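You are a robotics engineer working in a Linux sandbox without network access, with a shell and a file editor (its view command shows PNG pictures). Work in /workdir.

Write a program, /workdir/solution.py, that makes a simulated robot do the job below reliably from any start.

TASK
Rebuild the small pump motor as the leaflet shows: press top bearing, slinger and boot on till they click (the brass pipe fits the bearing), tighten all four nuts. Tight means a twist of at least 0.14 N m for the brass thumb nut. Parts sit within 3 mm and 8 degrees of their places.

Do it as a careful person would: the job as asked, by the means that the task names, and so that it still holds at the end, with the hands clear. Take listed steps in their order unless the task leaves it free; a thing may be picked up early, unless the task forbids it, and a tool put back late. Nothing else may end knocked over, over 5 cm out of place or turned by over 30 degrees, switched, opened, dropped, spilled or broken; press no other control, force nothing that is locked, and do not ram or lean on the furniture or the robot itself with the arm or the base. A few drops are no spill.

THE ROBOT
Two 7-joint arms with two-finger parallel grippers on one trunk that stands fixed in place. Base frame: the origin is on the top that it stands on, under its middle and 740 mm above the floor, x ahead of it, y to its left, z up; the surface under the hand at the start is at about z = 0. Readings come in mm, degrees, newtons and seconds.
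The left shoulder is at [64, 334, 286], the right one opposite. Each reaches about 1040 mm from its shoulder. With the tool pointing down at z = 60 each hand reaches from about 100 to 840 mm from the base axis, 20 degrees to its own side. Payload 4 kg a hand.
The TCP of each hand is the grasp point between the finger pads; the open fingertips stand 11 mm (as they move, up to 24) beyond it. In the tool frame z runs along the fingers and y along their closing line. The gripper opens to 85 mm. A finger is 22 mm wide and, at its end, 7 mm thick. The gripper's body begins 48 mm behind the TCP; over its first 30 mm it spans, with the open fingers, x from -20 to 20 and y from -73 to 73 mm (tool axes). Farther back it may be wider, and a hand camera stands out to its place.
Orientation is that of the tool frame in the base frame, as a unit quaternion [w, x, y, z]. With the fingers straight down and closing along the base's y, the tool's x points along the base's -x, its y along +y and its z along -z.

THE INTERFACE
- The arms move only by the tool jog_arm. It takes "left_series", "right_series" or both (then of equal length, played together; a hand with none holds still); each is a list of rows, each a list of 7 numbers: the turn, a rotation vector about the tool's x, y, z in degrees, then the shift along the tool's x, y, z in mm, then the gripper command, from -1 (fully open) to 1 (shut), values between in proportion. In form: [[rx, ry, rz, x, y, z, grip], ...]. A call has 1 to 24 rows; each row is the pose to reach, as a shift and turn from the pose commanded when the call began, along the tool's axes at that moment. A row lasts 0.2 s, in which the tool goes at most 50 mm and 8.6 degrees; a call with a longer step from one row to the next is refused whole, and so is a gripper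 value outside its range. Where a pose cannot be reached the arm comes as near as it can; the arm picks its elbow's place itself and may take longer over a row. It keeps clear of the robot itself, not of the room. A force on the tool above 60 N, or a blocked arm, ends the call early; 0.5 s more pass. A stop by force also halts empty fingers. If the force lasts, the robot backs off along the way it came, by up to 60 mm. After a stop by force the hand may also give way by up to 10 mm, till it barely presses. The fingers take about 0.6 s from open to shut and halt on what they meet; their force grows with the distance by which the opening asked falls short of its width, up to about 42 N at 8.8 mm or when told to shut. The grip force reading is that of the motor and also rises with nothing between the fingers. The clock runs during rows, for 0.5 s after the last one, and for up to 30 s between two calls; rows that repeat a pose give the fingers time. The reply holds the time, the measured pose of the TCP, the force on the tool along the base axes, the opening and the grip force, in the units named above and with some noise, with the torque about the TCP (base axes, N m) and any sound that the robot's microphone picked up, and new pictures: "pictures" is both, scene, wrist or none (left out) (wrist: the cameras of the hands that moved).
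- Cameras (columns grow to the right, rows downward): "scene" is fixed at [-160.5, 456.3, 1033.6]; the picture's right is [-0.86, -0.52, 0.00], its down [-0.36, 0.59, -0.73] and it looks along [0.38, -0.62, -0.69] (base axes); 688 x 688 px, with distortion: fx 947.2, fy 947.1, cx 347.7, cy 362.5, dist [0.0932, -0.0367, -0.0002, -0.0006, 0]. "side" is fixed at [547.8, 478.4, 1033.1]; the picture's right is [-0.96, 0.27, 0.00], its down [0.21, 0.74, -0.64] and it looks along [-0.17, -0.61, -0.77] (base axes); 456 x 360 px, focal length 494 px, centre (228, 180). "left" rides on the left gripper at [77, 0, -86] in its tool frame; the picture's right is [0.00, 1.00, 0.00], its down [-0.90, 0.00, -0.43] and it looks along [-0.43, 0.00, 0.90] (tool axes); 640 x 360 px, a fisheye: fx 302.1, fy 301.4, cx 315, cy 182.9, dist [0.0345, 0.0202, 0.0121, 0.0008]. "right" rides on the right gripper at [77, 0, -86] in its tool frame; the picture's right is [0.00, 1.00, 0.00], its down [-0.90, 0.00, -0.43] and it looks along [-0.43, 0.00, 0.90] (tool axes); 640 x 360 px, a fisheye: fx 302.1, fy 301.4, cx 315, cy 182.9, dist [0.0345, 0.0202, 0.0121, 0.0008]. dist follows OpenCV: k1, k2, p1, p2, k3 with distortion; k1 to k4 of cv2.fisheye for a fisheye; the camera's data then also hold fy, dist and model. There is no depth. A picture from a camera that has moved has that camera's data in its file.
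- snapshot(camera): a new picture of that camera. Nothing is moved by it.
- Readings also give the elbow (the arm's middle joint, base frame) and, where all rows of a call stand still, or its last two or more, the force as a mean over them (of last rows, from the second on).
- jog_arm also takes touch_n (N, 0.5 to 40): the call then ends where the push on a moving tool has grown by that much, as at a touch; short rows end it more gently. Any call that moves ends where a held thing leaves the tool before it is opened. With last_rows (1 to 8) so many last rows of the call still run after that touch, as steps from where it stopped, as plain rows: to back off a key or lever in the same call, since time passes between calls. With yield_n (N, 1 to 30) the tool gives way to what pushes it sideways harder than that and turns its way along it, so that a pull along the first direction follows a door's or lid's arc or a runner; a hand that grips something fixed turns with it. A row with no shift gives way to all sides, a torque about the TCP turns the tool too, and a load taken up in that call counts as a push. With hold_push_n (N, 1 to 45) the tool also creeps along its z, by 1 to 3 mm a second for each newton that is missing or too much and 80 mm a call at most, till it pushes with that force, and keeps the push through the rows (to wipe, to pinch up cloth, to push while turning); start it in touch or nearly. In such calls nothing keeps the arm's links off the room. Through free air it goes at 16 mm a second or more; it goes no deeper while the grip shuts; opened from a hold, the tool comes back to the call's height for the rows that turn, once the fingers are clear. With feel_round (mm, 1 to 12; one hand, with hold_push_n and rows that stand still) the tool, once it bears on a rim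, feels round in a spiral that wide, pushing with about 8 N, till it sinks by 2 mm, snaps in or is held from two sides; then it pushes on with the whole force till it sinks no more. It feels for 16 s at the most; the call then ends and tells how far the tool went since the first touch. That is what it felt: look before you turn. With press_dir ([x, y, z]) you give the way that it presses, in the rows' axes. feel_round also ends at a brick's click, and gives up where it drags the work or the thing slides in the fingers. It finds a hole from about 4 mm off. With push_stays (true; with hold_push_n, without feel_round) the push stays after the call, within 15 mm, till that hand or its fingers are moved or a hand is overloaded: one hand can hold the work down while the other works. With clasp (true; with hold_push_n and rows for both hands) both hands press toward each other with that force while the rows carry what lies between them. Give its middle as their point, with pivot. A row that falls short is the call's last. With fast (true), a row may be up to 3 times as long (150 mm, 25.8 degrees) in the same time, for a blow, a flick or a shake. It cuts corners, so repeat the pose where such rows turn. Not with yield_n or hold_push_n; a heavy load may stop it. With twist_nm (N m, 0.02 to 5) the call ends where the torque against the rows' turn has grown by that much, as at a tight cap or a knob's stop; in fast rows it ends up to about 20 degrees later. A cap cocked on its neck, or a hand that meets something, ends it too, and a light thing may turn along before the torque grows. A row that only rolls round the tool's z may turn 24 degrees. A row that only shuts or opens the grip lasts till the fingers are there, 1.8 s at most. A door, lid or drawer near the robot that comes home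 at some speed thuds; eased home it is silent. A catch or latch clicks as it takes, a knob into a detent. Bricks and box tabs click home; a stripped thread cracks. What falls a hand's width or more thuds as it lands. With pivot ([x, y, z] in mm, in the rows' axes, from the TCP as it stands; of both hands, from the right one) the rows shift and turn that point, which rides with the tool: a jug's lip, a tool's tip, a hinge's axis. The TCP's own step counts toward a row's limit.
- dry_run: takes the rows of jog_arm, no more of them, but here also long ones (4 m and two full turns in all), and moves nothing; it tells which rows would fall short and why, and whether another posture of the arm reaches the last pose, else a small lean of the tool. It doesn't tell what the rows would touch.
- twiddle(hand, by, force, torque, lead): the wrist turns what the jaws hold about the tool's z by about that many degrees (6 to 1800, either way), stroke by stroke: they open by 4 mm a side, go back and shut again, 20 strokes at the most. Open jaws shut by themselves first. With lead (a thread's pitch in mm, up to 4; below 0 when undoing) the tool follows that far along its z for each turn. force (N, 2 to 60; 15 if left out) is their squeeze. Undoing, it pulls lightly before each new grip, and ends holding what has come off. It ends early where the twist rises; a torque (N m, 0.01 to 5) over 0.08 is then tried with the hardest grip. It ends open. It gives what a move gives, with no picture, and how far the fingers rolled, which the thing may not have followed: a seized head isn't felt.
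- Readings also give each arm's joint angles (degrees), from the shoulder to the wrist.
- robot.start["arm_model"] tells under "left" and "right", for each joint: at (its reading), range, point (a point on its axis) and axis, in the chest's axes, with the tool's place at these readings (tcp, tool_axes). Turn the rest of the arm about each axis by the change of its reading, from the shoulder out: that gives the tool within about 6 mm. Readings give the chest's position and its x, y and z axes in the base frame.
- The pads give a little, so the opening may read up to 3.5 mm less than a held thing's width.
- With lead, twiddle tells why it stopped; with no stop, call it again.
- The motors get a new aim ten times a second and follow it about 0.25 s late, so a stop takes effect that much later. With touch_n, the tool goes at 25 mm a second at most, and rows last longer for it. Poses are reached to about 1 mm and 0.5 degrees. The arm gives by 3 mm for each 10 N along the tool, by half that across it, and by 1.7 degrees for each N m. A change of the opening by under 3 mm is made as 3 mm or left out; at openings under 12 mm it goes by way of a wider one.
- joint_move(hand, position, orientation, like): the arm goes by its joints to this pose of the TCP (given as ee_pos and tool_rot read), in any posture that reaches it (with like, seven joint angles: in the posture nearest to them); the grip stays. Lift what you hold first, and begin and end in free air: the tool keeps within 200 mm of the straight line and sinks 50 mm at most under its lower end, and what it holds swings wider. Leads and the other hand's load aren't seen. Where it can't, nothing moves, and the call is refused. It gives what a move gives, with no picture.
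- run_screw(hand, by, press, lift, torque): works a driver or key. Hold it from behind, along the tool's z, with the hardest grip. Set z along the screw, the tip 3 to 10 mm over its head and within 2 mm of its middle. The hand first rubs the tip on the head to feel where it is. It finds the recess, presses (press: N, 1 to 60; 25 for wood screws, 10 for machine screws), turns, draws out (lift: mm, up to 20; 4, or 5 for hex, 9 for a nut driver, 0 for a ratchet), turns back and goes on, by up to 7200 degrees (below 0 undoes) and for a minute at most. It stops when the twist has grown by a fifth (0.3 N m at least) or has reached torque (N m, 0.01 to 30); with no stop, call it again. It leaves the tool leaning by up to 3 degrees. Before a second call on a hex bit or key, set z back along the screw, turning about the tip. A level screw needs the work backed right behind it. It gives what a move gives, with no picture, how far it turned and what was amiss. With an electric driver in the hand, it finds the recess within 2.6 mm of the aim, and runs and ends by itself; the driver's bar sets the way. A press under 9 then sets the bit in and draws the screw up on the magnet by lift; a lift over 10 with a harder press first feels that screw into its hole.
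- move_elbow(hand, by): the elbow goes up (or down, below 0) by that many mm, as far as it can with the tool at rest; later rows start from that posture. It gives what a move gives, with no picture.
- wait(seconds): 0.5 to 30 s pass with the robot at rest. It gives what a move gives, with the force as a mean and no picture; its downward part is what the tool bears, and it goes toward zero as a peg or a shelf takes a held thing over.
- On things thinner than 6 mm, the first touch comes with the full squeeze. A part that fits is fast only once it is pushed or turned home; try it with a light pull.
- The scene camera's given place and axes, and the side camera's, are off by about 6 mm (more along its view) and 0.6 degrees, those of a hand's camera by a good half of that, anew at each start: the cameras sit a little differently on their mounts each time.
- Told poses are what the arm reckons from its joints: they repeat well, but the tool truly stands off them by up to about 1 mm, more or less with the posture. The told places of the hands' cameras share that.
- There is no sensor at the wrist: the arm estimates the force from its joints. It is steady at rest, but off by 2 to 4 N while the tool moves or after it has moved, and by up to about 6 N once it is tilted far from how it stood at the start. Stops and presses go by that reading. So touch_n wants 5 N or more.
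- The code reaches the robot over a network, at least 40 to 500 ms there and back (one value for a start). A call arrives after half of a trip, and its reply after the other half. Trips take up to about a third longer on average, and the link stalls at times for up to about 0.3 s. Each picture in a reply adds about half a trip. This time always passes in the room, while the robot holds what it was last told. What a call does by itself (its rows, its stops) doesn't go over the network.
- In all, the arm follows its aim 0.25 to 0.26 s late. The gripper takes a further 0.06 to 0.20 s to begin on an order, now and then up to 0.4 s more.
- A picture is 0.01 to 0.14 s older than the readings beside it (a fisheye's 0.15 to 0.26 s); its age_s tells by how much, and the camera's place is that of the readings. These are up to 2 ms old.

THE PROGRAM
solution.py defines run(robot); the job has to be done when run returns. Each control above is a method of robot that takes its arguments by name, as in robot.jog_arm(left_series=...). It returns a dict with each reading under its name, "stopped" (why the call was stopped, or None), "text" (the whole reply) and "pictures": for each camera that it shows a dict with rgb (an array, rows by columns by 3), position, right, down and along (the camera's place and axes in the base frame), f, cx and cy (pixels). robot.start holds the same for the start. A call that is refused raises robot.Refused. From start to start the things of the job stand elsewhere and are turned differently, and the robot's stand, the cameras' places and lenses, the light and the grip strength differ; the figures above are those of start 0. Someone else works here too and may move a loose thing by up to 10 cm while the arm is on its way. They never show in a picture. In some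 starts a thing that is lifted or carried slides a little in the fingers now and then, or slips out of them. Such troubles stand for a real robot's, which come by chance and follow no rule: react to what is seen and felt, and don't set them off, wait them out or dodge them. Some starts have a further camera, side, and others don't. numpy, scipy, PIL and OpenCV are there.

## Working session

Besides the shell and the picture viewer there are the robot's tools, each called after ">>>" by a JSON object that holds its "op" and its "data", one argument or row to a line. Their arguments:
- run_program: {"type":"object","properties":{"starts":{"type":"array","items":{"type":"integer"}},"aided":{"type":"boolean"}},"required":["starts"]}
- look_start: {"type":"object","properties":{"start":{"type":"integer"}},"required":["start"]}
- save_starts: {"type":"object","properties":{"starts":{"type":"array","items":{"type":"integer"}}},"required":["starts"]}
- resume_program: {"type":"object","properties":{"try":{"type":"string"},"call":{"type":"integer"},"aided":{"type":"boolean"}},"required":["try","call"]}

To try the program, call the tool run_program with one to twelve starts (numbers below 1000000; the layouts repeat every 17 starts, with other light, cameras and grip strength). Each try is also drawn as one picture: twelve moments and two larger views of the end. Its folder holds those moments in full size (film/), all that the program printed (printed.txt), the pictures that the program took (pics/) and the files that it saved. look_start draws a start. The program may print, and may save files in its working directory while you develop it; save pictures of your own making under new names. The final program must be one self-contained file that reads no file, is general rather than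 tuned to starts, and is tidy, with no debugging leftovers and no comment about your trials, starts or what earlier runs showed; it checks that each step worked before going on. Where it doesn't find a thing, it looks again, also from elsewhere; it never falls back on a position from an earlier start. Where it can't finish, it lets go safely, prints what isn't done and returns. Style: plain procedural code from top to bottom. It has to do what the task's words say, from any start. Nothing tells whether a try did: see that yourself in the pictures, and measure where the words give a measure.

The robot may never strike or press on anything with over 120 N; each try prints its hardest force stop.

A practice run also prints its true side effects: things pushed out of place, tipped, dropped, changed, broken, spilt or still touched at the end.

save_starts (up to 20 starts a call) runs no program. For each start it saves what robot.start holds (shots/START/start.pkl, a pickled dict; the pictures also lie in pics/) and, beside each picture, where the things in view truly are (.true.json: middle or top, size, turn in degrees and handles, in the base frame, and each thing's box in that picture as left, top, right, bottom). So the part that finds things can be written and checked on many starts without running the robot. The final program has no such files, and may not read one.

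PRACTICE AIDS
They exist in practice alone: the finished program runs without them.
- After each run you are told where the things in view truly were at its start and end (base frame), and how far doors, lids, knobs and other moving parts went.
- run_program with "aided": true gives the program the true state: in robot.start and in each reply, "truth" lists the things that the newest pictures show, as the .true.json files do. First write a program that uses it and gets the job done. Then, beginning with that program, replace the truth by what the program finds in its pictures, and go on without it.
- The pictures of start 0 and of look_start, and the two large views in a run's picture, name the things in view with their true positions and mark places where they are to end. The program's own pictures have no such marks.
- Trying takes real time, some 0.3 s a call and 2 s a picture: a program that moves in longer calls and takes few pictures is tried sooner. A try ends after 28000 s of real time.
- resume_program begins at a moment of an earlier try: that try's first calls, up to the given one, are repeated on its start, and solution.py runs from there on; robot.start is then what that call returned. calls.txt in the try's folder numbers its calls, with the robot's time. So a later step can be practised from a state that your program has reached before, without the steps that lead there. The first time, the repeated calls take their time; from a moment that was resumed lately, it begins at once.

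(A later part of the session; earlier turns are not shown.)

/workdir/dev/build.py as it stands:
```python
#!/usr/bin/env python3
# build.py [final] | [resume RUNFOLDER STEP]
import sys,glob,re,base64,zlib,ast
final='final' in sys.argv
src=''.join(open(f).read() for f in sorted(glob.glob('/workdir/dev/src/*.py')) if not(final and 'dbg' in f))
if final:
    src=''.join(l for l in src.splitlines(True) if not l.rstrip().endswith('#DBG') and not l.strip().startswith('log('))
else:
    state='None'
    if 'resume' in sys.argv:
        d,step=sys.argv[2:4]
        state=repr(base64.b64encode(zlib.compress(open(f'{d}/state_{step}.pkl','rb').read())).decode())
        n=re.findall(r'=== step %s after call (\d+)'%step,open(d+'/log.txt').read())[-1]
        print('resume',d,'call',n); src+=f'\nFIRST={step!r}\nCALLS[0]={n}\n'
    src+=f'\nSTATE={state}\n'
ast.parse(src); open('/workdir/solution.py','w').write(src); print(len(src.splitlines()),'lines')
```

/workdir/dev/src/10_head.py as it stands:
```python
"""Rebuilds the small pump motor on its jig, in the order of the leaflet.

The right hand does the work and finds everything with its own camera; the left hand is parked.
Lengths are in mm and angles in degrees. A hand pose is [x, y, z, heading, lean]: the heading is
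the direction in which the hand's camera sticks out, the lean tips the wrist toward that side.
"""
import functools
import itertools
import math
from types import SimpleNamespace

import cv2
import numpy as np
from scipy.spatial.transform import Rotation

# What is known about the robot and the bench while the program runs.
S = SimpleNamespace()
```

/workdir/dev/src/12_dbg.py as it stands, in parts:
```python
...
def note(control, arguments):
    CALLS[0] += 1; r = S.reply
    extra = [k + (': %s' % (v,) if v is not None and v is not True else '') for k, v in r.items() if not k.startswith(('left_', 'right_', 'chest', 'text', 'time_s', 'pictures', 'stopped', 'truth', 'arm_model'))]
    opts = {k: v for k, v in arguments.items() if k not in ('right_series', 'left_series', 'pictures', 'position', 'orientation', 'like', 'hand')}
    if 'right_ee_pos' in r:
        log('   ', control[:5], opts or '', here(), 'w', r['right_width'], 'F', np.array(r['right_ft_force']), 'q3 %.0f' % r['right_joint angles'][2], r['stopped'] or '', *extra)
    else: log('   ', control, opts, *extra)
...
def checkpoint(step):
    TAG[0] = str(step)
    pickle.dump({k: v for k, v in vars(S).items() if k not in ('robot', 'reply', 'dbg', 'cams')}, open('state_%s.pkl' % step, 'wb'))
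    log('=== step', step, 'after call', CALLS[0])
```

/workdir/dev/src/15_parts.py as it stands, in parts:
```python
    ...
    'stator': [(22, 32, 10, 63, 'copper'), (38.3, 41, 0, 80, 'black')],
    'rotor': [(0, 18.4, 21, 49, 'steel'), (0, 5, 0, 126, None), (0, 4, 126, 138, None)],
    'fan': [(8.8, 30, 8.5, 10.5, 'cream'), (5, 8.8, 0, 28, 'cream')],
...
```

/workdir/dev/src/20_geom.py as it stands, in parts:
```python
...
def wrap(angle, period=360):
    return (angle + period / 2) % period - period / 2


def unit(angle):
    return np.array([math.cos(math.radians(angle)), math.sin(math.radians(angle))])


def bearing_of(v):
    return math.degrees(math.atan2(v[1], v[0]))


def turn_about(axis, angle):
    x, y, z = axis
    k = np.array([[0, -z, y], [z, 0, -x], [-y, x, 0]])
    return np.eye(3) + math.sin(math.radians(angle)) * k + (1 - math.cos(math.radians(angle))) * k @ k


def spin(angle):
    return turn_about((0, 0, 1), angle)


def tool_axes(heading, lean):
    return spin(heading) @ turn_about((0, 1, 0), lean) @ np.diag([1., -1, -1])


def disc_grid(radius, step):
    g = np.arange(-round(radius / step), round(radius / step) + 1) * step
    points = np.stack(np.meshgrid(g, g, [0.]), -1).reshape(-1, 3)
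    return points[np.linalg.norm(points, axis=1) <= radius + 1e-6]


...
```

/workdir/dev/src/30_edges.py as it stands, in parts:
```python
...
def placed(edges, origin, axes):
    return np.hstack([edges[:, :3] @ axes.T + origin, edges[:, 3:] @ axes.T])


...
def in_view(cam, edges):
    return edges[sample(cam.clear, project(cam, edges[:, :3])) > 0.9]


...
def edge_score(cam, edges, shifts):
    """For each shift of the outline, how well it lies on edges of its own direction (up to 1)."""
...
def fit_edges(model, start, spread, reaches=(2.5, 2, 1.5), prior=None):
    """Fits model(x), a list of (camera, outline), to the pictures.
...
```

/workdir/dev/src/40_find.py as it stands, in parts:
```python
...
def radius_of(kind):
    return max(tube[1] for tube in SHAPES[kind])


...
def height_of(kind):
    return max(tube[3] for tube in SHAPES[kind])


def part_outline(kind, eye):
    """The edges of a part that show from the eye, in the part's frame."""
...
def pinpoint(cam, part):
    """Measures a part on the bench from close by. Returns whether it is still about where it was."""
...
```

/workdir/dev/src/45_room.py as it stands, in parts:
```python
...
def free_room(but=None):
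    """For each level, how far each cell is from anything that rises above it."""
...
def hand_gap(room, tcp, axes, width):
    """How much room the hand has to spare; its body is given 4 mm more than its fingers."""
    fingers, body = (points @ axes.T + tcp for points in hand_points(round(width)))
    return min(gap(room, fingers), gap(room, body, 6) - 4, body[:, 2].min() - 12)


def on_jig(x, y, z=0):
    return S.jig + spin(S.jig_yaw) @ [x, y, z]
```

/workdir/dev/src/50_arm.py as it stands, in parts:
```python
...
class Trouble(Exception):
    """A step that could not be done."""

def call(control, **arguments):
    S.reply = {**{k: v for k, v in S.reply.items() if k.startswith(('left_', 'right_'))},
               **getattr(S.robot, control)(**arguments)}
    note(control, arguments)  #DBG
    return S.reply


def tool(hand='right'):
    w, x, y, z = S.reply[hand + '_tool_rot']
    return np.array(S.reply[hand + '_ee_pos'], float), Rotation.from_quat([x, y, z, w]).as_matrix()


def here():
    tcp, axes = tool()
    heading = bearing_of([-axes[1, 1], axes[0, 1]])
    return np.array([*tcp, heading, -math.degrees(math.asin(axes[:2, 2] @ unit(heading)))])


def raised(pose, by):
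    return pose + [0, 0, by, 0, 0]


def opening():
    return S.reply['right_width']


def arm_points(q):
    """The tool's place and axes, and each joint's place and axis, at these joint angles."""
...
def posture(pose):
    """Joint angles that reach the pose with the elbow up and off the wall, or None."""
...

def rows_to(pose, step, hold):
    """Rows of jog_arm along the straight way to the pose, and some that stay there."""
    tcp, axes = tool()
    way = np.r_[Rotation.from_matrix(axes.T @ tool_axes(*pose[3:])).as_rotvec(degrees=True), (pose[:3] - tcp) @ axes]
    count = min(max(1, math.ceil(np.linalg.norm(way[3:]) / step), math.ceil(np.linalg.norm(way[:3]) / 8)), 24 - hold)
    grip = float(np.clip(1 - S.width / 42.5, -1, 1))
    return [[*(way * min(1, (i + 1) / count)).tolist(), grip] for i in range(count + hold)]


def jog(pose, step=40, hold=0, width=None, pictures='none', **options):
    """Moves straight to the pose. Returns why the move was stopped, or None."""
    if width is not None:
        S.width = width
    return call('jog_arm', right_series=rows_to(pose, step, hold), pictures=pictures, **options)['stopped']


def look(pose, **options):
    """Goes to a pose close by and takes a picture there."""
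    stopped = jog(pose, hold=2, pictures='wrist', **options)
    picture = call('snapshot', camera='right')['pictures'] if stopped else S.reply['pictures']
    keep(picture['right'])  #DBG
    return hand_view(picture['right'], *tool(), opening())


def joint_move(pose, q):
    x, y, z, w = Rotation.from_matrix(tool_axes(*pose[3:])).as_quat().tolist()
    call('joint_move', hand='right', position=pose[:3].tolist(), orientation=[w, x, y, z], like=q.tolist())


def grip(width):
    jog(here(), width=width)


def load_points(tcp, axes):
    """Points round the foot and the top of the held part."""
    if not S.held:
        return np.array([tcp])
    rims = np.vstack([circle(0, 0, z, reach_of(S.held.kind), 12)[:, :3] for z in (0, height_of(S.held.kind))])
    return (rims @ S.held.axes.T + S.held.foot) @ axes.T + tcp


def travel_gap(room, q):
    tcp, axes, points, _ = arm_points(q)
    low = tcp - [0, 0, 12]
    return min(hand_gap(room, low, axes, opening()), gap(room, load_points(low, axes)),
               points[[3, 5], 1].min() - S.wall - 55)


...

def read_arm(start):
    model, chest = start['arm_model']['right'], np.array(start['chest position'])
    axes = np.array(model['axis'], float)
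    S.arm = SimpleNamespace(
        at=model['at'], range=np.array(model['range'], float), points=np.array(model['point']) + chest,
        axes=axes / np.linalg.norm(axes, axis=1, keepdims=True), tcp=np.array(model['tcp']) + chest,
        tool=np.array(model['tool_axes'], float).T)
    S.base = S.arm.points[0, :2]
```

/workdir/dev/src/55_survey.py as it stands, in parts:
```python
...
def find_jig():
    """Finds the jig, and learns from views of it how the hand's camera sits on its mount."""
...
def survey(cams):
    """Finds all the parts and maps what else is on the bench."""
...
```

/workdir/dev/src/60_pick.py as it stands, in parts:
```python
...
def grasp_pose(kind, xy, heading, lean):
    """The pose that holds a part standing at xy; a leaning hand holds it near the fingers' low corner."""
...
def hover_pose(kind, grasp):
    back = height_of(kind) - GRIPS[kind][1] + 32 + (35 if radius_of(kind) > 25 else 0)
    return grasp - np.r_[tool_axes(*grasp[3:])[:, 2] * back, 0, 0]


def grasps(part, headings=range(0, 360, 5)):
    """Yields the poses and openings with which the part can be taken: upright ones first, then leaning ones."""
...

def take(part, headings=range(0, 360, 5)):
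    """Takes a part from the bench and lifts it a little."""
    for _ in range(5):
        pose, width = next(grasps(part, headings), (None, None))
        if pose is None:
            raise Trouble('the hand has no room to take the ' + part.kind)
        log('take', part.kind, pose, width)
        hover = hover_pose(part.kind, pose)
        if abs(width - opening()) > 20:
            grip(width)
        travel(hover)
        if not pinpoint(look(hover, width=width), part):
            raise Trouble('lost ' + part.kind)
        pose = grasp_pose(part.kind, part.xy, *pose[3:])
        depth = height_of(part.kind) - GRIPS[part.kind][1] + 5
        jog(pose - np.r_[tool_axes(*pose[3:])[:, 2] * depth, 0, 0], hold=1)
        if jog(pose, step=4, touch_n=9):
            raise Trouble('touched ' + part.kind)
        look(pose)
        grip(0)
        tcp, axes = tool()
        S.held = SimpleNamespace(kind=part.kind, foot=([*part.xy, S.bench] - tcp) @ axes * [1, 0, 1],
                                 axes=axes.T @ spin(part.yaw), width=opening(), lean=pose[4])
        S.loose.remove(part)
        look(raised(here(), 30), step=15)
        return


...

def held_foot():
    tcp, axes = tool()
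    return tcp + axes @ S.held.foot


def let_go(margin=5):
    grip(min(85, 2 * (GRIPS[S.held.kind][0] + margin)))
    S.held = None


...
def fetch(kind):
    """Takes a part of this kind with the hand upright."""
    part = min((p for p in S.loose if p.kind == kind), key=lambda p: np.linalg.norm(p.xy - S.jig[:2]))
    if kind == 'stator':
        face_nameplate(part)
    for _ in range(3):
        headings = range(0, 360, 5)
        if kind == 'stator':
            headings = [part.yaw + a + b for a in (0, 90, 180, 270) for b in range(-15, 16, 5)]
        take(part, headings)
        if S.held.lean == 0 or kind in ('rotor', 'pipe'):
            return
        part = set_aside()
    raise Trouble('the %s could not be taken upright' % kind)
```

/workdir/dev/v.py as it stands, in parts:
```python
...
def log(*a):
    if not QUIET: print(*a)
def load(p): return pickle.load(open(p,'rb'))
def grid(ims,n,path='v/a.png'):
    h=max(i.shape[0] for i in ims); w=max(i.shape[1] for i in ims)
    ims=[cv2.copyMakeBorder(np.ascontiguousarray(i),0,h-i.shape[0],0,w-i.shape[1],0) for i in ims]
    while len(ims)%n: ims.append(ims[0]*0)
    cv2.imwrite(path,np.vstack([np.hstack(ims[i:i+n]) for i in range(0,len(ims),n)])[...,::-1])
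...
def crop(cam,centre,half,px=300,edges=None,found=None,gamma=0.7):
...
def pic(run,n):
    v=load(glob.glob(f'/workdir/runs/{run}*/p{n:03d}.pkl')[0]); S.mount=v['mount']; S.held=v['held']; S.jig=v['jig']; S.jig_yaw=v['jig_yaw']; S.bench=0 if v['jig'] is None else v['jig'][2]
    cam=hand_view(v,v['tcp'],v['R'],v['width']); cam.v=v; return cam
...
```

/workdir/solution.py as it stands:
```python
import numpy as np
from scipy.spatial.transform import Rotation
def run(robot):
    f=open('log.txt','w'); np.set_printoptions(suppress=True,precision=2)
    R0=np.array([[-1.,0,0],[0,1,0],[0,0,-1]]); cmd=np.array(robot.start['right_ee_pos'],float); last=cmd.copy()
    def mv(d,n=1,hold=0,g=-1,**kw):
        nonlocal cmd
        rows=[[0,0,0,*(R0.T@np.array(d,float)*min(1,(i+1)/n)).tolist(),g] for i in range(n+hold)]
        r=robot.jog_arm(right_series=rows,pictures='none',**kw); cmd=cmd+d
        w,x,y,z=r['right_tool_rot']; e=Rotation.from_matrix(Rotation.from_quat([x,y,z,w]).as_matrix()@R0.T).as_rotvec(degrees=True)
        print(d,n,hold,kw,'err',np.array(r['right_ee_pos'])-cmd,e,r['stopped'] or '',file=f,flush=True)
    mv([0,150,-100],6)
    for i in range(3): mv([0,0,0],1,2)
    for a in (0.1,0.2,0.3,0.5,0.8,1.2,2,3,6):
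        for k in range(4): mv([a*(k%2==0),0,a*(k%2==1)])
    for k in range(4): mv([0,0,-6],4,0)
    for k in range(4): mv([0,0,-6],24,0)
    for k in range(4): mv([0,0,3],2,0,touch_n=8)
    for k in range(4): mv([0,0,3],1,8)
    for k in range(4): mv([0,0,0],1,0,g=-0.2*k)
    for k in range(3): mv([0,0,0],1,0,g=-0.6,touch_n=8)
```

View /workdir/v/a.png

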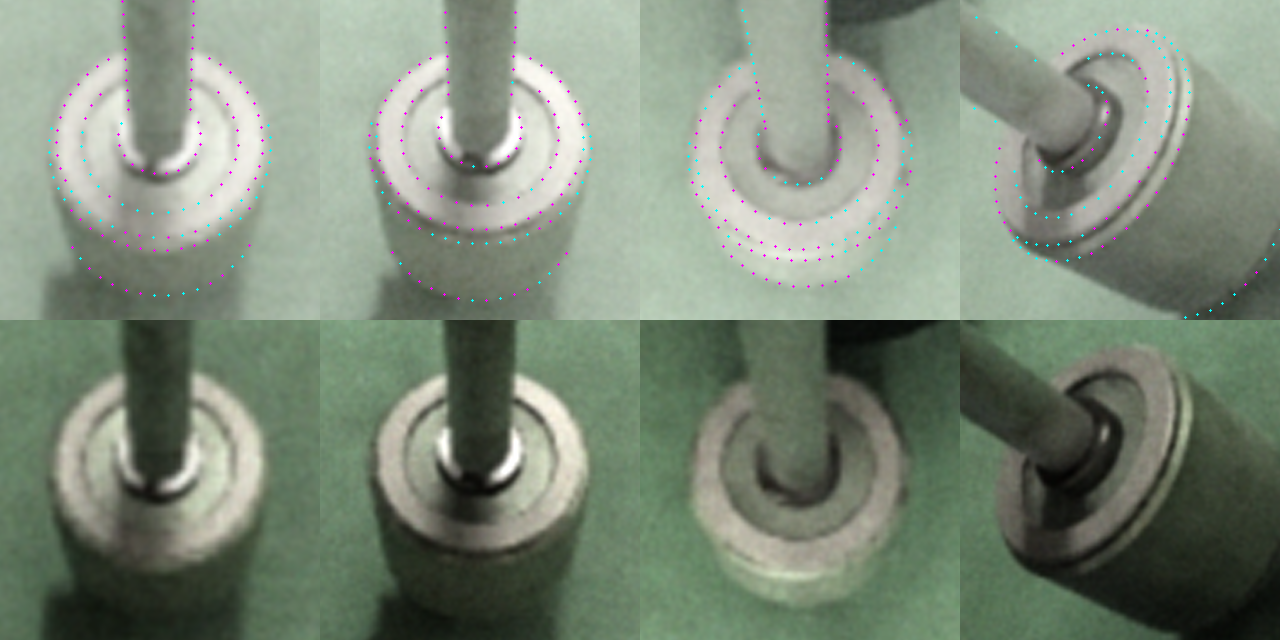

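```bash
cd /workdir && python3 - <<'E'
import re
p='dev/src/15_parts.py'; s=open(p).read()
s=s.replace("""    'rotor': [(0, 18.4, 21, 49, 'steel'), (0, 5, 0, 126, None), (0, 4, 126, 138, None)],""",
"""    'rotor': [(0, 16.9, 48.5, 51, 'steel'), (12.7, 16.9, 48.5, 51, None), (0, 18.3, 21, 48.5, None),
              (0, 4.8, 0, 126, None), (0, 3.5, 126, 138, None)],""")
open(p,'w').write(s)
p='dev/src/10_head.py'; s=open(p).read()
s=s.replace("import functools\n","import functools\nimport heapq\n"); open(p,'w').write(s)
p='dev/src/12_dbg.py'; s=open(p).read()
s=s.replace("'truth', 'arm_model'))]","'truth', 'arm_model', 'right joints'))]").replace("opts or '', here(), 'w'","opts or '', np.r_[tool()[0], here()[3:]], 'w'")
open(p,'w').write(s)
p='dev/src/50_arm.py'; s=open(p).read()
a=s.index('def call('); b=s.index('def raised(')
s=s[:a]+'''def call(control, **arguments):
    """Calls the robot, and keeps track of the pose that the hand is told to hold."""
    S.reply = {**{k: v for k, v in S.reply.items() if k.startswith(('left_', 'right_'))},
               **getattr(S.robot, control)(**arguments)}
    tcp, axes = tool()
    S.aim = np.where(np.abs(tcp - S.aim) > 1.5, tcp, S.aim)
    if np.linalg.norm(turn_between(axes, S.aim_axes)) > 1.5:
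        S.aim_axes = axes
    note(control, arguments)  #DBG
    if S.held and opening() < S.held.width - 2.5:
        kind, S.held = S.held.kind, None
        raise Trouble('the %s slipped out of the fingers' % kind)
    return S.reply


def tool(hand='right'):
    w, x, y, z = S.reply[hand + '_tool_rot']
    return np.array(S.reply[hand + '_ee_pos'], float), Rotation.from_quat([x, y, z, w]).as_matrix()


def here():
    heading = bearing_of([-S.aim_axes[1, 1], S.aim_axes[0, 1]])
    return np.array([*S.aim, heading, -math.degrees(math.asin(S.aim_axes[:2, 2] @ unit(heading)))])


'''+s[b:]
a=s.index('def rows_to('); b=s.index('def look(')
s=s[:a]+'''def jog(pose, step=40, hold=0, width=None, pictures='none', **options):
    """Moves straight to the pose and stays there for some rows. Returns why it was stopped, or None."""
    if width is not None:
        S.width = width
    turn, shift = turn_between(S.aim_axes, tool_axes(*pose[3:])), (pose[:3] - S.aim) @ S.aim_axes
    turn *= np.linalg.norm(turn) > 0.5
    count = min(max(1, math.ceil(np.linalg.norm(shift) / step), math.ceil(np.linalg.norm(turn) / 8)), 24 - hold)
    rows = [[*(np.r_[turn, shift] * min(1, (i + 1) / count)).tolist(), float(np.clip(1 - S.width / 42.5, -1, 1))]
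            for i in range(count + hold)]
    S.aim, S.aim_axes = pose[:3], S.aim_axes @ Rotation.from_rotvec(turn, degrees=True).as_matrix()
    return call('jog_arm', right_series=rows, pictures=pictures, **options)['stopped']


'''+s[b:]
s=s.replace('''    x, y, z, w = Rotation.from_matrix(tool_axes(*pose[3:])).as_quat().tolist()
''','''    S.aim, S.aim_axes = pose[:3], tool_axes(*pose[3:])
    x, y, z, w = Rotation.from_matrix(S.aim_axes).as_quat().tolist()
''')
a=s.index('def travel_gap('); b=s.index('def read_arm(')
s=s[:a]+'''def way_is_clear(room, a, b, least):
    """Whether the arm has this much room while its joints go from angles a to angles b."""
    first, last = arm_points(a)[0], arm_points(b)[0]
    count = 2 + int(np.abs(b - a).max() / 2)
    for t in sorted(np.linspace(0, 1, count + 1), key=lambda t: t * count % 5):
        tcp, axes, points, _ = arm_points(a + (b - a) * t)
        low = tcp - [0, 0, 12 * min(1, 8 * t, 8 - 8 * t)]
        if (np.linalg.norm(tcp - first - (last - first) * t) > 170 or points[[3, 5], 1].min() < S.wall + 58
                or min(hand_gap(room, low, axes, opening()), gap(room, load_points(low, axes))) < least):
            return False
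    return True


def find_route(room, goal, least):
    """The shortest clear route: straight up, by the joints through any stops, and straight down to the goal."""
    start, now = here(), np.array(S.reply['right_joint angles'])
    hang = start[2] - min(load_points(*tool())[:, 2].min(), start[2] - 25)
    ups, downs = ([raised(pose, by) for by in sorted({max(0, z + hang - pose[2]) for z in (0, 60, 100, 140, 180, 220)})]
                  for pose in (start, goal))
    sides, vias = [bearing_of(pose[:2] - S.base) for pose in (start, goal)], []
    rolls = [wrap(pose[3] - side) for pose, side in zip((start, goal), sides)]
    for t, swing, reach, z in np.random.default_rng(0).random((40, 4)):
        side = np.interp(t, (0, 1), sides) + 50 * (swing - 0.5)
        vias.append(np.array([*(S.base + (250 + 250 * reach) * unit(side)), 110 + 150 * z + hang,
                              side + np.interp(t, (0, 1), rolls), 0]))
    poses = ups + downs + vias
    angles = functools.lru_cache(None)(lambda i: posture(poses[i]) if i else now)
    ends = range(len(ups), len(ups) + len(downs))
    queue, done = [((poses[i][2] - start[2]) / 5 + 10 * (i > 0), [i]) for i in range(len(ups))], set()
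    while queue:
        cost, route = heapq.heappop(queue)
        i = route[-1]
        if i == -1:
            route[-1] = len(ups)
            return [(poses[k], angles(k)) for k in route]
        if i in done or angles(i) is None or len(route) > 1 and not way_is_clear(room, angles(route[-2]), angles(i), least):
            continue
        done.add(i)
        if i in ends:
            heapq.heappush(queue, (cost, route + [-1]))
        for k in range(len(ups), len(poses)):
            extra = (poses[k][2] - goal[2]) / 5 + 10 * (k > ends[0]) if k in ends else 150 + k
            heapq.heappush(queue, (cost + extra + 1, route + [k]))
    return None


def travel(goal):
    """Goes to a pose in free air, clear of everything on the bench."""
    room = free_room()
    route = next(filter(None, (find_route(room, goal, least) for least in (15, 6))), None)
    log('travel', goal, route and [pose[:3].round().tolist() for pose, _ in route[:-1]])
    if not route:
        raise Trouble('no way leads to where the hand has to go')
    if route[0][0][2] > here()[2] + 1:
        jog(route[0][0])
    for pose, q in route[1:-1]:
        joint_move(pose, q)
    if here()[2] > goal[2] + 3:
        jog(goal)


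'''+s[b:]
open(p,'w').write(s)
p='dev/src/20_geom.py'; s=open(p).read()
s=s.replace('''def spin(angle):''','''def turn_between(axes, other):
    return Rotation.from_matrix(axes.T @ other).as_rotvec(degrees=True)


def spin(angle):''')
open(p,'w').write(s)
E
cat > /tmp/b.py <<'E'
exec(open('dev/v.py').read())
st=load('runs/008_start9/state_rotor.pkl'); vars(S).update(st)
v=load('runs/008_start9/p039.pkl'); S.held=v['held']; S.loose=[p for p in S.loose if p.kind!='rotor']
S.aim,S.aim_axes=v['tcp'],v['R']; q=posture(here()); x,y,z,w=Rotation.from_matrix(v['R']).as_quat()
S.reply={'right_ee_pos':v['tcp'],'right_tool_rot':[w,x,y,z],'right_joint angles':q,'right_width':9.7}
print(here(),q,S.wall,S.jig,S.base)
for by in (0,40,80,120,160,200):
    print(by,posture(raised(here(),by)))
t=time.time(); r=find_route(free_room(),np.array([382.2,66.8,239.8,0,5]),15); print(time.time()-t); print(r)
E
python3 /tmp/b.py
```

```text
[ 170.4  -175.2   156.7    10.32    5.03] [ 48.65   1.27  -0.3  138.91  -4.53  43.84 -35.25] -421.02451766571846 [380.3   66.98   0.01] [  59.8 -329.9]
0 [ 48.65   1.27  -0.3  138.91  -4.53  43.84 -35.25]
40 [ 48.64  -4.3   -0.29 133.9   -3.89  54.4  -36.22]
80 None
120 None
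160 None
200 None
0.13876008987426758
[(array([ 170.4 , -175.2 ,  156.7 ,   10.32,    5.03]), array([ 48.65,   1.27,  -0.3 , 138.91,  -4.53,  43.84, -35.25])), (array([382.2 ,  66.8 , 347.14,   0.  ,   5.  ]), array([ 48.52,  30.64,   0.05,  57.98,  -3.78,  94.69, -48.67])), (array([382.2,  66.8, 239.8,   0. ,   5. ]), array([ 48.5 ,  32.8 ,   0.01,  74.11,  -3.86,  76.44, -47.47]))]
```

```bash
cd /workdir && python3 - <<'E'
p='dev/src/60_pick.py'; s=open(p).read()
a=s.index('def take('); b=s.index('def held_foot(')
s=s[:a]+'''def gauge(cam, slide):
    """Measures how the held part sits in the fingers; it may have slid along its axis by about that much."""
    held, tall = S.held, height_of(S.held.kind) > 50
    middle = held.foot + held.axes[:, 2] * (GRIPS[held.kind][1] + 3)

    def sits(x):
        tilt = turn_about((0, 1, 0), x[3])
        return middle + x[:3] + tilt @ (held.foot - middle), tilt @ held.axes

    def seen(x):
        foot, axes = sits(x)
        return cam.tcp + cam.tool @ foot, cam.tool @ axes

    spread = np.array([1.5, 0.15 if len(S.centres) > 1 else 0.7, slide, min(slide, 1.5) if tall else 0.01])
    prior = np.array([0, np.median(S.centres or [0]) - held.foot[1], 0, 0])
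    steps = np.stack(np.meshgrid(*(np.arange(-n, n + 1) * 0.5 for n in (6, round(3 * spread[1]), round(4 * slide)))), -1)
    steps, options = steps.reshape(-1, 3), []
    for tilt in range(-12, 13) if tall and slide > 1 else [0]:
        origin, axes = seen(prior + [0, 0, 0, tilt])
        edges = in_view(cam, placed(part_outline(held.kind, (cam.eye - origin) @ axes), origin, axes))
        scores = edge_score(cam, edges, steps @ cam.tool.T) - 0.002 * (steps ** 2).sum(1) - 0.004 * abs(tilt)
        options.append((scores.max(), prior + [*steps[scores.argmax()], tilt], placed(edges, -origin @ axes, axes.T)))
    score, start, edges = max(options, key=lambda o: o[0])
    x, share = fit_edges(lambda x: [(cam, placed(edges, *seen(x)))], start, spread, (2, 1.5, 1.5), prior)
    log('gauge', held.kind, round(score, 2), x.round(2).tolist(), share)
    if share > 0.3:
        held.foot, held.axes = sits(x)
        if radius_of(held.kind) >= 15 and slide < 1:
            S.centres.append(held.foot[1])


def take(part, headings=range(0, 360, 5)):
    """Takes a part from the bench and lifts it a little."""
    pose, width = next(grasps(part, headings), (None, None))
    if pose is None:
        raise Trouble('the hand has no room to take the ' + part.kind)
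    log('take', part.kind, pose, width)
    hover = hover_pose(part.kind, pose)
    if abs(width - opening()) > 20:
        grip(width)
    travel(hover)
    if not pinpoint(look(hover, width=width), part):
        raise Trouble('the %s is no longer where it was' % part.kind)
    pose = grasp_pose(part.kind, part.xy, *pose[3:])
    depth = height_of(part.kind) - GRIPS[part.kind][1] + 5
    jog(pose - np.r_[tool_axes(*pose[3:])[:, 2] * depth, 0, 0])
    if jog(pose, step=4, touch_n=9):
        raise Trouble('the fingers met something on the way to the ' + part.kind)
    cam = look(here(), width=0)
    if abs(opening() + 1 - 2 * GRIPS[part.kind][0]) > 3:
        raise Trouble('the fingers missed the ' + part.kind)
    S.held = SimpleNamespace(kind=part.kind, foot=([*part.xy, S.bench] - cam.tcp) @ cam.tool * [1, 0, 1],
                             axes=tool_axes(*pose[3:]).T @ spin(part.yaw), width=opening())
    S.loose.remove(part)
    gauge(cam, 0.2)
    jog(raised(here(), 30), step=15)


def held_lean():
    return bearing_of(-S.held.axes[[2, 0], 2])


def holding_at(foot, heading):
    """The pose at which the held part stands upright with its foot at that point."""
    return np.array([*(foot - tool_axes(heading, held_lean()) @ S.held.foot), heading, held_lean()])


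'''+s[b:]
s=s.replace("if S.held.lean == 0 or","if abs(held_lean()) < 3 or")
s=s.replace('''    grip(min(85, 2 * (GRIPS[S.held.kind][0] + margin)))
    S.held = None
''','''    kind, S.held = S.held.kind, None
    grip(min(85, 2 * (GRIPS[kind][0] + margin)))
''')
open(p,'w').write(s)
open('dev/src/90_main.py','w').write('''
def find_tip(cam):
    origin, shifts = on_jig(0, 0, S.shaft_top - 138), disc_grid(12, 0.5)
    edges = part_outline('rotor', cam.eye - origin)
    edges = edges[edges[:, 2] > 112]
    scores = edge_score(cam, placed(edges, origin, np.eye(3)), shifts)
    x, share = fit_edges(lambda x: [(cam, placed(edges, origin + x, np.eye(3)))], shifts[scores.argmax()], [2, 2, 0.3])
    log('tip', x.round(2).tolist(), share, scores.max())
    S.tip = x[:2] @ spin(S.jig_yaw)[:2, :2]


def depth():
    return held_foot()[2] - S.bench


def lower(seat, push=8):
    for _ in range(4):
        before = depth()
        jog(raised(here(), seat - 1 - depth()), step=3, touch_n=7)
        log('foot', held_foot() - S.jig)
        if depth() < seat + 1.5:
            return
        before = depth()
        jog(here(), hold=3, hold_push_n=push, feel_round=3)
        log('foot', held_foot() - S.jig, '|'.join(l for l in S.reply['text'].splitlines() if not l.startswith(('left_', 'right_', 'chest', 'time'))))
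        if depth() > before - 2.5:
            return


def put(kind, xy, entry, seat, heading=0, release=True):
    fetch(kind)
    if kind == 'stator':
        heading = wrap(180 + S.jig_yaw - bearing_of(tool_axes(0, 0) @ S.held.axes[:, 0]))
    if kind == 'bell':
        heading = wrap(S.jig_yaw - bearing_of(tool_axes(0, 0) @ S.held.axes[:, 0]), 90)
    at = lambda z: holding_at(on_jig(*xy, z), heading)
    above = max(entry + 20, 150 if kind in ('stator', 'bell') else 125 if kind == 'rotor' else 0)
    travel(at(above))
    gauge(look(at(above)), 1.5)
    jog(at(above - 5))
    jog(at(entry + 4), step=20)
    lower(seat)
    if release:
        look(here())
        let_go()
        cam = look(raised(here(), max(35, max(S.shaft_top, 100) + 35 - here()[2])))
        if S.shaft_top:
            find_tip(cam)


def run(robot):
    S.robot, S.reply = robot, robot.start
    if STATE:
        vars(S).update(pickle.loads(zlib.decompress(base64.b64decode(STATE))))
    else:
        vars(S).update(mount=np.zeros(6), heights=None, wall=-999, held=None, width=85, cup_top=32, body_top=27, shaft_top=0, stud_radius=3, centres=[])
        S.aim, S.aim_axes = tool()
        read_arm(robot.start)
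        survey(find_jig())
    steps = ['spring', 'bearing', 'stator', 'rotor', 'fan', 'sleeve', 'top', 'pipe', 'bell']
    for step in steps[steps.index(FIRST) if STATE else 0:]:
        checkpoint(step)
        if step == 'spring': put('spring', (0, 0), 27, 25)
        if step == 'bearing': put('bearing', (0, 0), 27, 24)
        if step == 'stator': put('stator', (0, 0), 27, 22); S.body_top = 103
        if step == 'rotor':
            put('rotor', (0, 0), 70, 5, release=False)
            S.shaft_top = depth() + 138
            let_go()
            find_tip(look(raised(here(), 60)))
        if step == 'fan': put('fan', S.tip, S.shaft_top, 60)
        if step == 'sleeve': put('sleeve', S.tip, S.shaft_top, 85)
        if step == 'top': put('bearing', S.tip, S.shaft_top, 100)
        if step == 'pipe': break
''')
E
python3 dev/build.py
```

```text
1129 lines
```

>>> {"op": "run_program", "data": {
  "starts": [9]
}}

```text
start 9: the program crashed; ended at 161 s after 69 calls; force stops 0; side effects: none; picture: runs/010_start9/film.png
truly, at the start (base frame, mm): wave spring middle [329.0, 178.0, 4.0], turned -3.0 degrees; small ball bearing middle [463.0, -384.0, 5.0], turned -80.0 degrees; small stator middle [252.0, -181.0, 40.0], turned -92.0 degrees; small rotor middle [170.0, -175.0, 69.0], turned -71.0 degrees; cooling fan middle [490.0, -266.0, 14.0], turned 2.0 degrees; brass shaft sleeve middle [283.0, 197.0, 6.0], turned 160.0 degrees; small end bell middle [212.0, -327.0, 16.0], turned 139.0 degrees; stud spacer middle [327.0, -115.0, 5.0], turned 111.0 degrees; stud spacer middle [478.0, 90.0, 5.0], turned -12.0 degrees; stud spacer middle [155.0, 165.0, 5.0], turned 87.0 degrees; stud spacer middle [395.0, 173.0, 5.0], turned -177.0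 degrees; small capacitor middle [288.0, 14.0, 32.0], turned 172.0 degrees; small ball bearing middle [109.0, -110.0, 5.0], turned 170.0 degrees; brass thumb nut middle [231.0, -82.0, 7.0], turned 46.0 degrees; brass thumb nut middle [334.0, -238.0, 7.0], turned 8.0 degrees; brass thumb nut middle [273.0, -83.0, 7.0], turned -3.0 degrees
truly, at the end (base frame, mm): wave spring middle [381.0, 68.0, 18.0], turned 19.0 degrees; small ball bearing middle [463.0, -384.0, 5.0], turned -80.0 degrees; small stator middle [252.0, -181.0, 40.0], turned -92.0 degrees; small rotor middle [170.0, -175.0, 69.0], turned -71.0 degrees; cooling fan middle [490.0, -266.0, 14.0], turned 2.0 degrees; brass shaft sleeve middle [283.0, 197.0, 6.0], turned 160.0 degrees; small end bell middle [212.0, -327.0, 16.0], turned 139.0 degrees; stud spacer middle [327.0, -115.0, 5.0], turned 111.0 degrees; stud spacer middle [478.0, 90.0, 5.0], turned -12.0 degrees; stud spacer middle [155.0, 165.0, 5.0], turned 87.0 degrees; stud spacer middle [395.0, 173.0, 5.0], turned -177.0 degrees; small capacitor middle [288.0, 14.0, 32.0], turned 172.0 degrees; small ball bearing middle [380.0, 68.0, 27.0], turned 156.0 degrees; brass thumb nut middle [231.0, -82.0, 7.0], turned 46.0 degrees; brass thumb nut middle [334.0, -238.0, 7.0], turned 8.0 degrees; brass thumb nut middle [273.0, -83.0, 7.0], turned -3.0 degrees
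Traceback (most recent call last):
  File "solution.py", line 1118, in run
    if step == 'stator': put('stator', (0, 0), 27, 22); S.body_top = 103
                         ~~~^^^^^^^^^^^^^^^^^^^^^^^^^^
  File "solution.py", line 1084, in put
    fetch(kind)
    ~~~~~^^^^^^
  File "solution.py", line 1044, in fetch
    face_nameplate(part)
    ~~~~~~~~~~~~~~^^^^^^
  File "solution.py", line 924, in face_nameplate
    cams.append(view_from(pose))
                ~~~~~~~~~^^^^^^
  File "solution.py", line 837, in view_from
    travel(pose)
    ~~~~~~^^^^^^
  File "solution.py", line 798, in travel
    raise Trouble('no way leads to where the hand has to go')
<run_path>.Trouble: no way leads to where the hand has to go
```

```bash
cd /workdir && sed -n '/=== step spring/,$p' runs/010_start9/log.txt | grep -v picture | cut -c1-230
```

```text
[23 63/112] === step spring after call 23
[23 63/112] take spring [329.6 177.   26.7 340.    0. ] 41.0
[24 71/121]     jog_a  [160.4 156.9 300.    0.   -0. ] w 41.6 F [-0.7 -0.2  2.9] q3 0 
[24 71/121] travel [329.6 177.   61.2 340.    0. ] [[160.0, 157.0, 300.0], [330.0, 177.0, 125.0]]
[25 74/124]     joint  [330.3 176.5 124.3 -20.   -0. ] w 41.6 F [-0.4  0.2  1.8] q3 1 
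[26 75/126]     jog_a  [329.6 177.1  61.  -20.   -0. ] w 41.6 F [ 0.4 -0.5  2.3] q3 1 
[27 76/129]     jog_a  [329.3 176.9  61.3 -20.   -0. ] w 41.6 F [0.8 0.3 2.7] q3 1 
[27 76/129] pinpoint spring [-1.4  0.7] 0.6 (0.54, 0.81, 1)
[27 76/129]    fit [ 0.4 -0.3  0. ] 0.7
[28 77/130]     jog_a  [328.7 177.9  33.9 -20.   -0. ] w 41.6 F [-1.3 -0.9  2. ] q3 1 
[29 78/132]     jog_a {'touch_n': 9} [328.9 177.7  26.4 -20.   -0. ] w 41.6 F [ 0.4 -0.1  2.2] q3 1 
[30 80/136]     jog_a  [328.9 177.6  26.3 -20.   -0. ] w 28.8 F [ 0.5 -0.1  2.1] q3 1 
[30 80/136] gauge spring 0.48 [0.39, 0.4, -0.01, -0.0] 0.57
[31 82/138]     jog_a  [328.7 177.3  56.7 -20.   -0. ] w 28.8 F [-0.5  1.4  2.1] q3 1 
[31 82/139] travel [380.2  67.4  73.3   0.   -0. ] [[329.0, 177.0, 166.0], [380.0, 67.0, 206.0]]
[32 83/141]     jog_a  [328.3 177.2 167.1 -20.   -0. ] w 28.8 F [0.  0.6 2.3] q3 1 
[33 85/145]     joint  [380.3  66.9 207.1   0.   -0. ] w 28.8 F [0.1 0.4 0.9] q3 -1 
[34 87/147]     jog_a  [379.8  67.3  72.7   0.   -0. ] w 28.8 F [ 0.2 -0.3  1.3] q3 -1 
[35 88/150]     jog_a  [379.8  67.2  73.1   0.   -0. ] w 28.8 F [ 0.1 -0.1  1.2] q3 -1 
[35 88/150] gauge spring 0.59 [0.02, -0.12, -1.06, -0.0] 0.61
[36 90/153]     jog_a  [380.1  67.7  66.3   0.   -0. ] w 28.8 F [-1.4  0.9  3.2] q3 -1 
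[37 90/154]     jog_a  [379.9  67.7  55.9   0.   -0. ] w 28.8 F [-0.9 -0.2  1. ] q3 -1 
[38 92/157]     jog_a {'touch_n': 7} [380.2  67.7  52.3   0.   -0. ] w 28.8 F [0.1 1.1 3.4] q3 -1 stopped in row 3 (right hand): the force on the tool changed by as much as was asked; the commanded pose now lies on the row's line,
[38 92/157] foot [ 0.   0.4 27.1]
[39 109/190]     jog_a {'hold_push_n': 8, 'feel_round': 3} [380.5  68.6  52.3   2.9   0.1] w 28.8 F [-2.1 -0.1  8.7] q3 -2  the right tool went since the first touch: [0.1, 0.5, 0.0]
[39 109/190] foot [ 0.3  1.4 27.1] right joints allow a turn about the tool's z of: [170.0, -270.0]|the right tool went since the first touch: [0.1, 0.5, 0.0]
[40 111/195]     jog_a  [380.5  68.6  52.3   2.9   0.1] w 28.8 F [-2.1  0.   8.6] q3 -2 
[41 113/197]     jog_a  [380.2  68.3  52.3   2.9   0.1] w 38.9 F [-1.1  1.2  1. ] q3 -2 
[42 115/201]     jog_a  [380.6  68.  131.6   2.9   0.1] w 38.9 F [-0.8  0.7  1.2] q3 -2 
[42 115/201] === step bearing after call 42
[42 115/201] take bearing [ 109.7 -109.5   27.7   85.     5. ] 42
[42 115/201] travel [ 110.  -106.3   64.5   85.     5. ] [[380.0, 67.0, 245.0], [110.0, -106.0, 65.0]]
[43 117/204]     jog_a  [379.7  68.5 245.3   2.9   0.1] w 38.9 F [-0.7  2.   0.9] q3 -2 
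[44 121/210]     joint  [ 109.9 -106.    64.9   85.     5. ] w 38.9 F [-1.3  1.5  0.7] q3 -2 
[45 122/213]     jog_a  [ 110.1 -106.4   65.    85.     5. ] w 41.6 F [-0.8  1.2  1. ] q3 -2 
[45 122/213] pinpoint bearing [-2.1  2.8] 0.25 (0.55, 0.46, 1)
[45 122/213]    fit [-0.   0.6  0. ] 0.29
[46 123/214]     jog_a  [ 107.7 -105.7   37.6   85.     5. ] w 41.6 F [-0.9  0.2  3.2] q3 -1 
[47 125/217]     jog_a {'touch_n': 9} [ 107.9 -106.4   27.8   85.     5. ] w 41.6 F [0.5 1.5 1.5] q3 -1 
[48 126/220]     jog_a  [ 107.9 -106.3   28.2   85.     5. ] w 29.6 F [0.  2.4 1. ] q3 -1 
[48 126/220] gauge bearing 0.68 [-3.05, 0.11, 0.03, 0.0] 0.57
[49 128/222]     jog_a  [ 107.4 -106.    58.    85.     5. ] w 29.6 F [0.2 1.4 0.8] q3 -1 
[49 128/222] set aside bearing [140.8 -49.3  28.   80.8   5. ]
[49 128/222] travel [140.8 -49.3  58.   80.8   5. ] [[108.0, -106.0, 58.0], [141.0, -49.0, 58.0]]
[50 129/226]     joint  [140.8 -49.3  57.5  80.8   5. ] w 29.6 F [-0.3  0.6  0.7] q3 -1 
[51 130/228]     jog_a  [140.8 -50.2  31.9  80.8   5. ] w 29.6 F [-1.9  1.3  1. ] q3 -1 
[52 132/231]     jog_a {'touch_n': 6} [140.8 -48.7  28.1  80.8   5. ] w 29.6 F [ 0.3 -0.4  1.7] q3 -1 stopped in row 4 (right hand): the force on the tool changed by as much as was asked; the commanded pose now lies on the row's l
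[53 133/233]     jog_a  [140.8 -48.7  28.   80.8   5. ] w 39.7 F [ 0.3 -0.4  1.5] q3 -1 
[54 134/234]     jog_a  [141.2 -46.6  65.2  80.8   5. ] w 39.7 F [-2.1  0.5  1.2] q3 -1 
[54 134/234] take bearing [140.4 -52.5  27.6  10.    0. ] 42
[54 134/234] travel [140.4 -52.5  64.6  10.    0. ] [[141.0, -46.0, 65.0], [140.0, -52.0, 65.0]]
[55 138/239]     joint  [140.4 -51.9  64.7  10.   -0. ] w 39.7 F [ 1.4 -0.8  1.9] q3 0 
[56 140/244]     jog_a  [140.4 -51.9  64.8  10.   -0. ] w 42.8 F [ 1.4 -0.7  1.7] q3 0 
[56 140/244] pinpoint bearing [ 0.  -0.7] 0.63 (0.8, 0.79, 1)
[56 140/244]    fit [-0.2  0.2  0. ] 0.96
[57 141/245]     jog_a  [140.1 -53.1  37.4  10.   -0. ] w 42.8 F [-0.5  0.1  1.9] q3 0 
[58 143/247]     jog_a {'touch_n': 9} [140.5 -53.2  27.4  10.   -0. ] w 42.8 F [-0.3  1.4  3.1] q3 0 
[59 144/251]     jog_a  [140.6 -53.   27.6  10.   -0. ] w 30.0 F [0.  0.3 3.6] q3 0 
[59 144/251] gauge bearing 0.82 [-0.25, 0.85, 0.02, 0.0] 0.92
[60 146/253]     jog_a  [140.1 -53.   57.8  10.   -0. ] w 30.0 F [0.4 0.3 0.3] q3 1 
[60 146/253] travel [380.8  67.8  74.6   0.    0. ] [[140.0, -53.0, 58.0], [381.0, 68.0, 247.0]]
[61 149/261]     joint  [381.3  67.9 247.5   0.    0. ] w 30.0 F [-1.3  2.1 -1.3] q3 1 
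[62 151/264]     jog_a  [380.5  68.1  74.9   0.    0. ] w 30.0 F [-0.9 -0.1  1.1] q3 1 
[63 152/268]     jog_a  [380.7  68.   74.6   0.    0. ] w 30.0 F [-0.2 -0.1  1.1] q3 1 
[63 152/268] gauge bearing 0.75 [0.42, -0.03, 0.42, -0.0] 0.78
[64 154/270]     jog_a  [380.1  67.4  70.    0.    0. ] w 30.0 F [-1.2  0.2  1.2] q3 1 
[65 155/273]     jog_a  [380.7  68.2  59.1   0.    0. ] w 30.0 F [1.  0.4 2.2] q3 1 
[66 156/275]     jog_a {'touch_n': 7} [380.6  68.3  52.2   0.    0. ] w 30.0 F [-0.6  0.4  3.7] q3 1 
[66 156/275] foot [ 0.2  0.5 24.2]
[67 157/279]     jog_a  [380.6  68.3  52.2   0.    0. ] w 30.0 F [-0.5  0.4  3.8] q3 1 
[68 159/280]     jog_a  [380.3  67.8  50.9   0.    0. ] w 39.7 F [-0.1  0.5  2.1] q3 1 
[69 160/283]     jog_a  [380.3  67.9 135.    0.    0. ] w 39.7 F [-1.4  0.3  0.2] q3 1 
[69 160/283] === step stator after call 69
[69 160/285] travel [ 193.1 -181.7  150.   180.     0. ] None
```

```bash
cd /workdir && grep picture runs/010_start9/log.txt | cut -c1-60 | tail -14 | tr '\n' ';'; cat > /tmp/b.py <<'E'
exec(open('dev/v.py').read())
ims=[]
for n,c in ((18,(109,-110,5)),(19,(109,-110,5)),(16,(380,67,27)),(17,(380,67,27)),(24,(380,67,27)),(13,(329,178,4))):
    cam=pic('010_start9',n); ims.append(crop(cam,c,32,330))
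grid(ims,3)
E
python3 /tmp/b.py
```

```text
[21 60/99]     picture 10 ;[23 63/105]     picture 11 ;[27 76/129]     picture 12 spring;[30 80/136]     picture 13 spring;[35 88/150]     picture 14 spring;[40 111/195]     picture 15 spring;[42 115/201]     picture 16 spring;[45 122/213]     picture 17 bearing;[48 126/220]     picture 18 bearing;[56 140/244]     picture 19 bearing;[59 144/251]     picture 20 bearing;[63 152/268]     picture 21 bearing;[67 157/279]     picture 22 bearing;[69 160/283]     picture 23 bearing;Traceback (most recent call last):
  File "/tmp/b.py", line 4, in <module>
    cam=pic('010_start9',n); ims.append(crop(cam,c,32,330))
  File "<string>", line 28, in pic
IndexError: list index out of range
```

View /workdir/v/a.png

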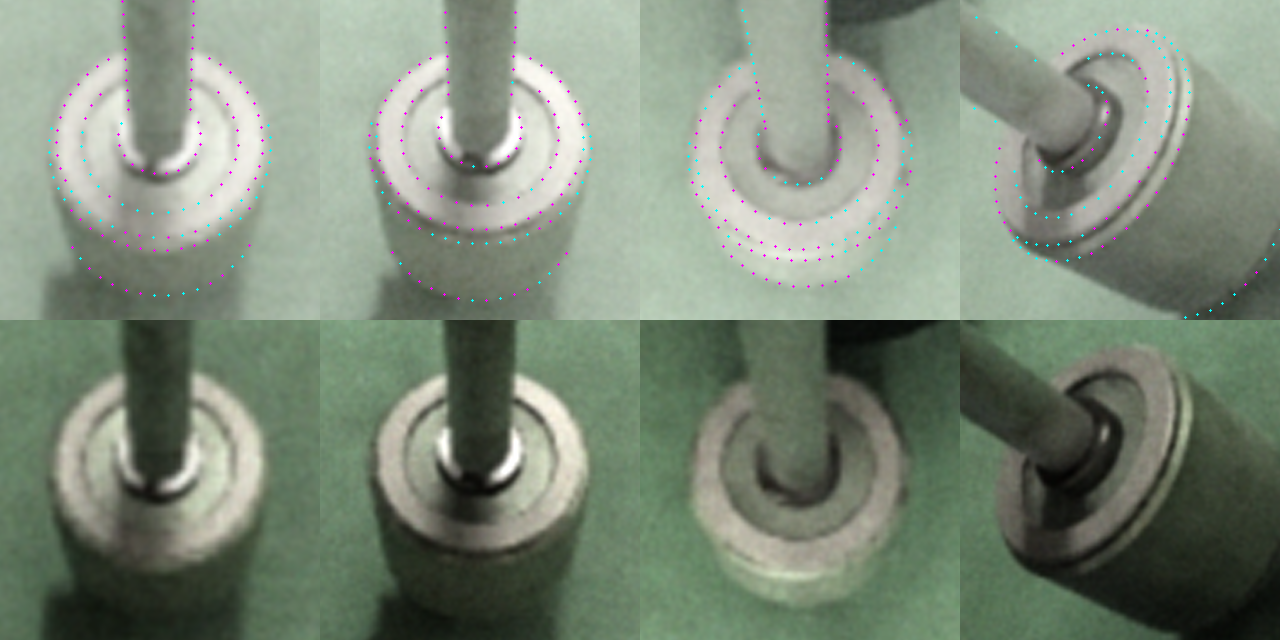

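```bash
cd /workdir && cat > /tmp/b.py <<'E'
exec(open('dev/v.py').read())
ims=[]
for n,c in ((17,(109,-110,5)),(18,(109,-110,5)),(15,(380,67,27)),(16,(380,67,27)),(23,(380,67,27)),(12,(329,178,4))):
    cam=pic('010_start9',n); ims.append(crop(cam,c,32,300))
grid(ims,3)
E
python3 /tmp/b.py
```

```text
(no output)
```

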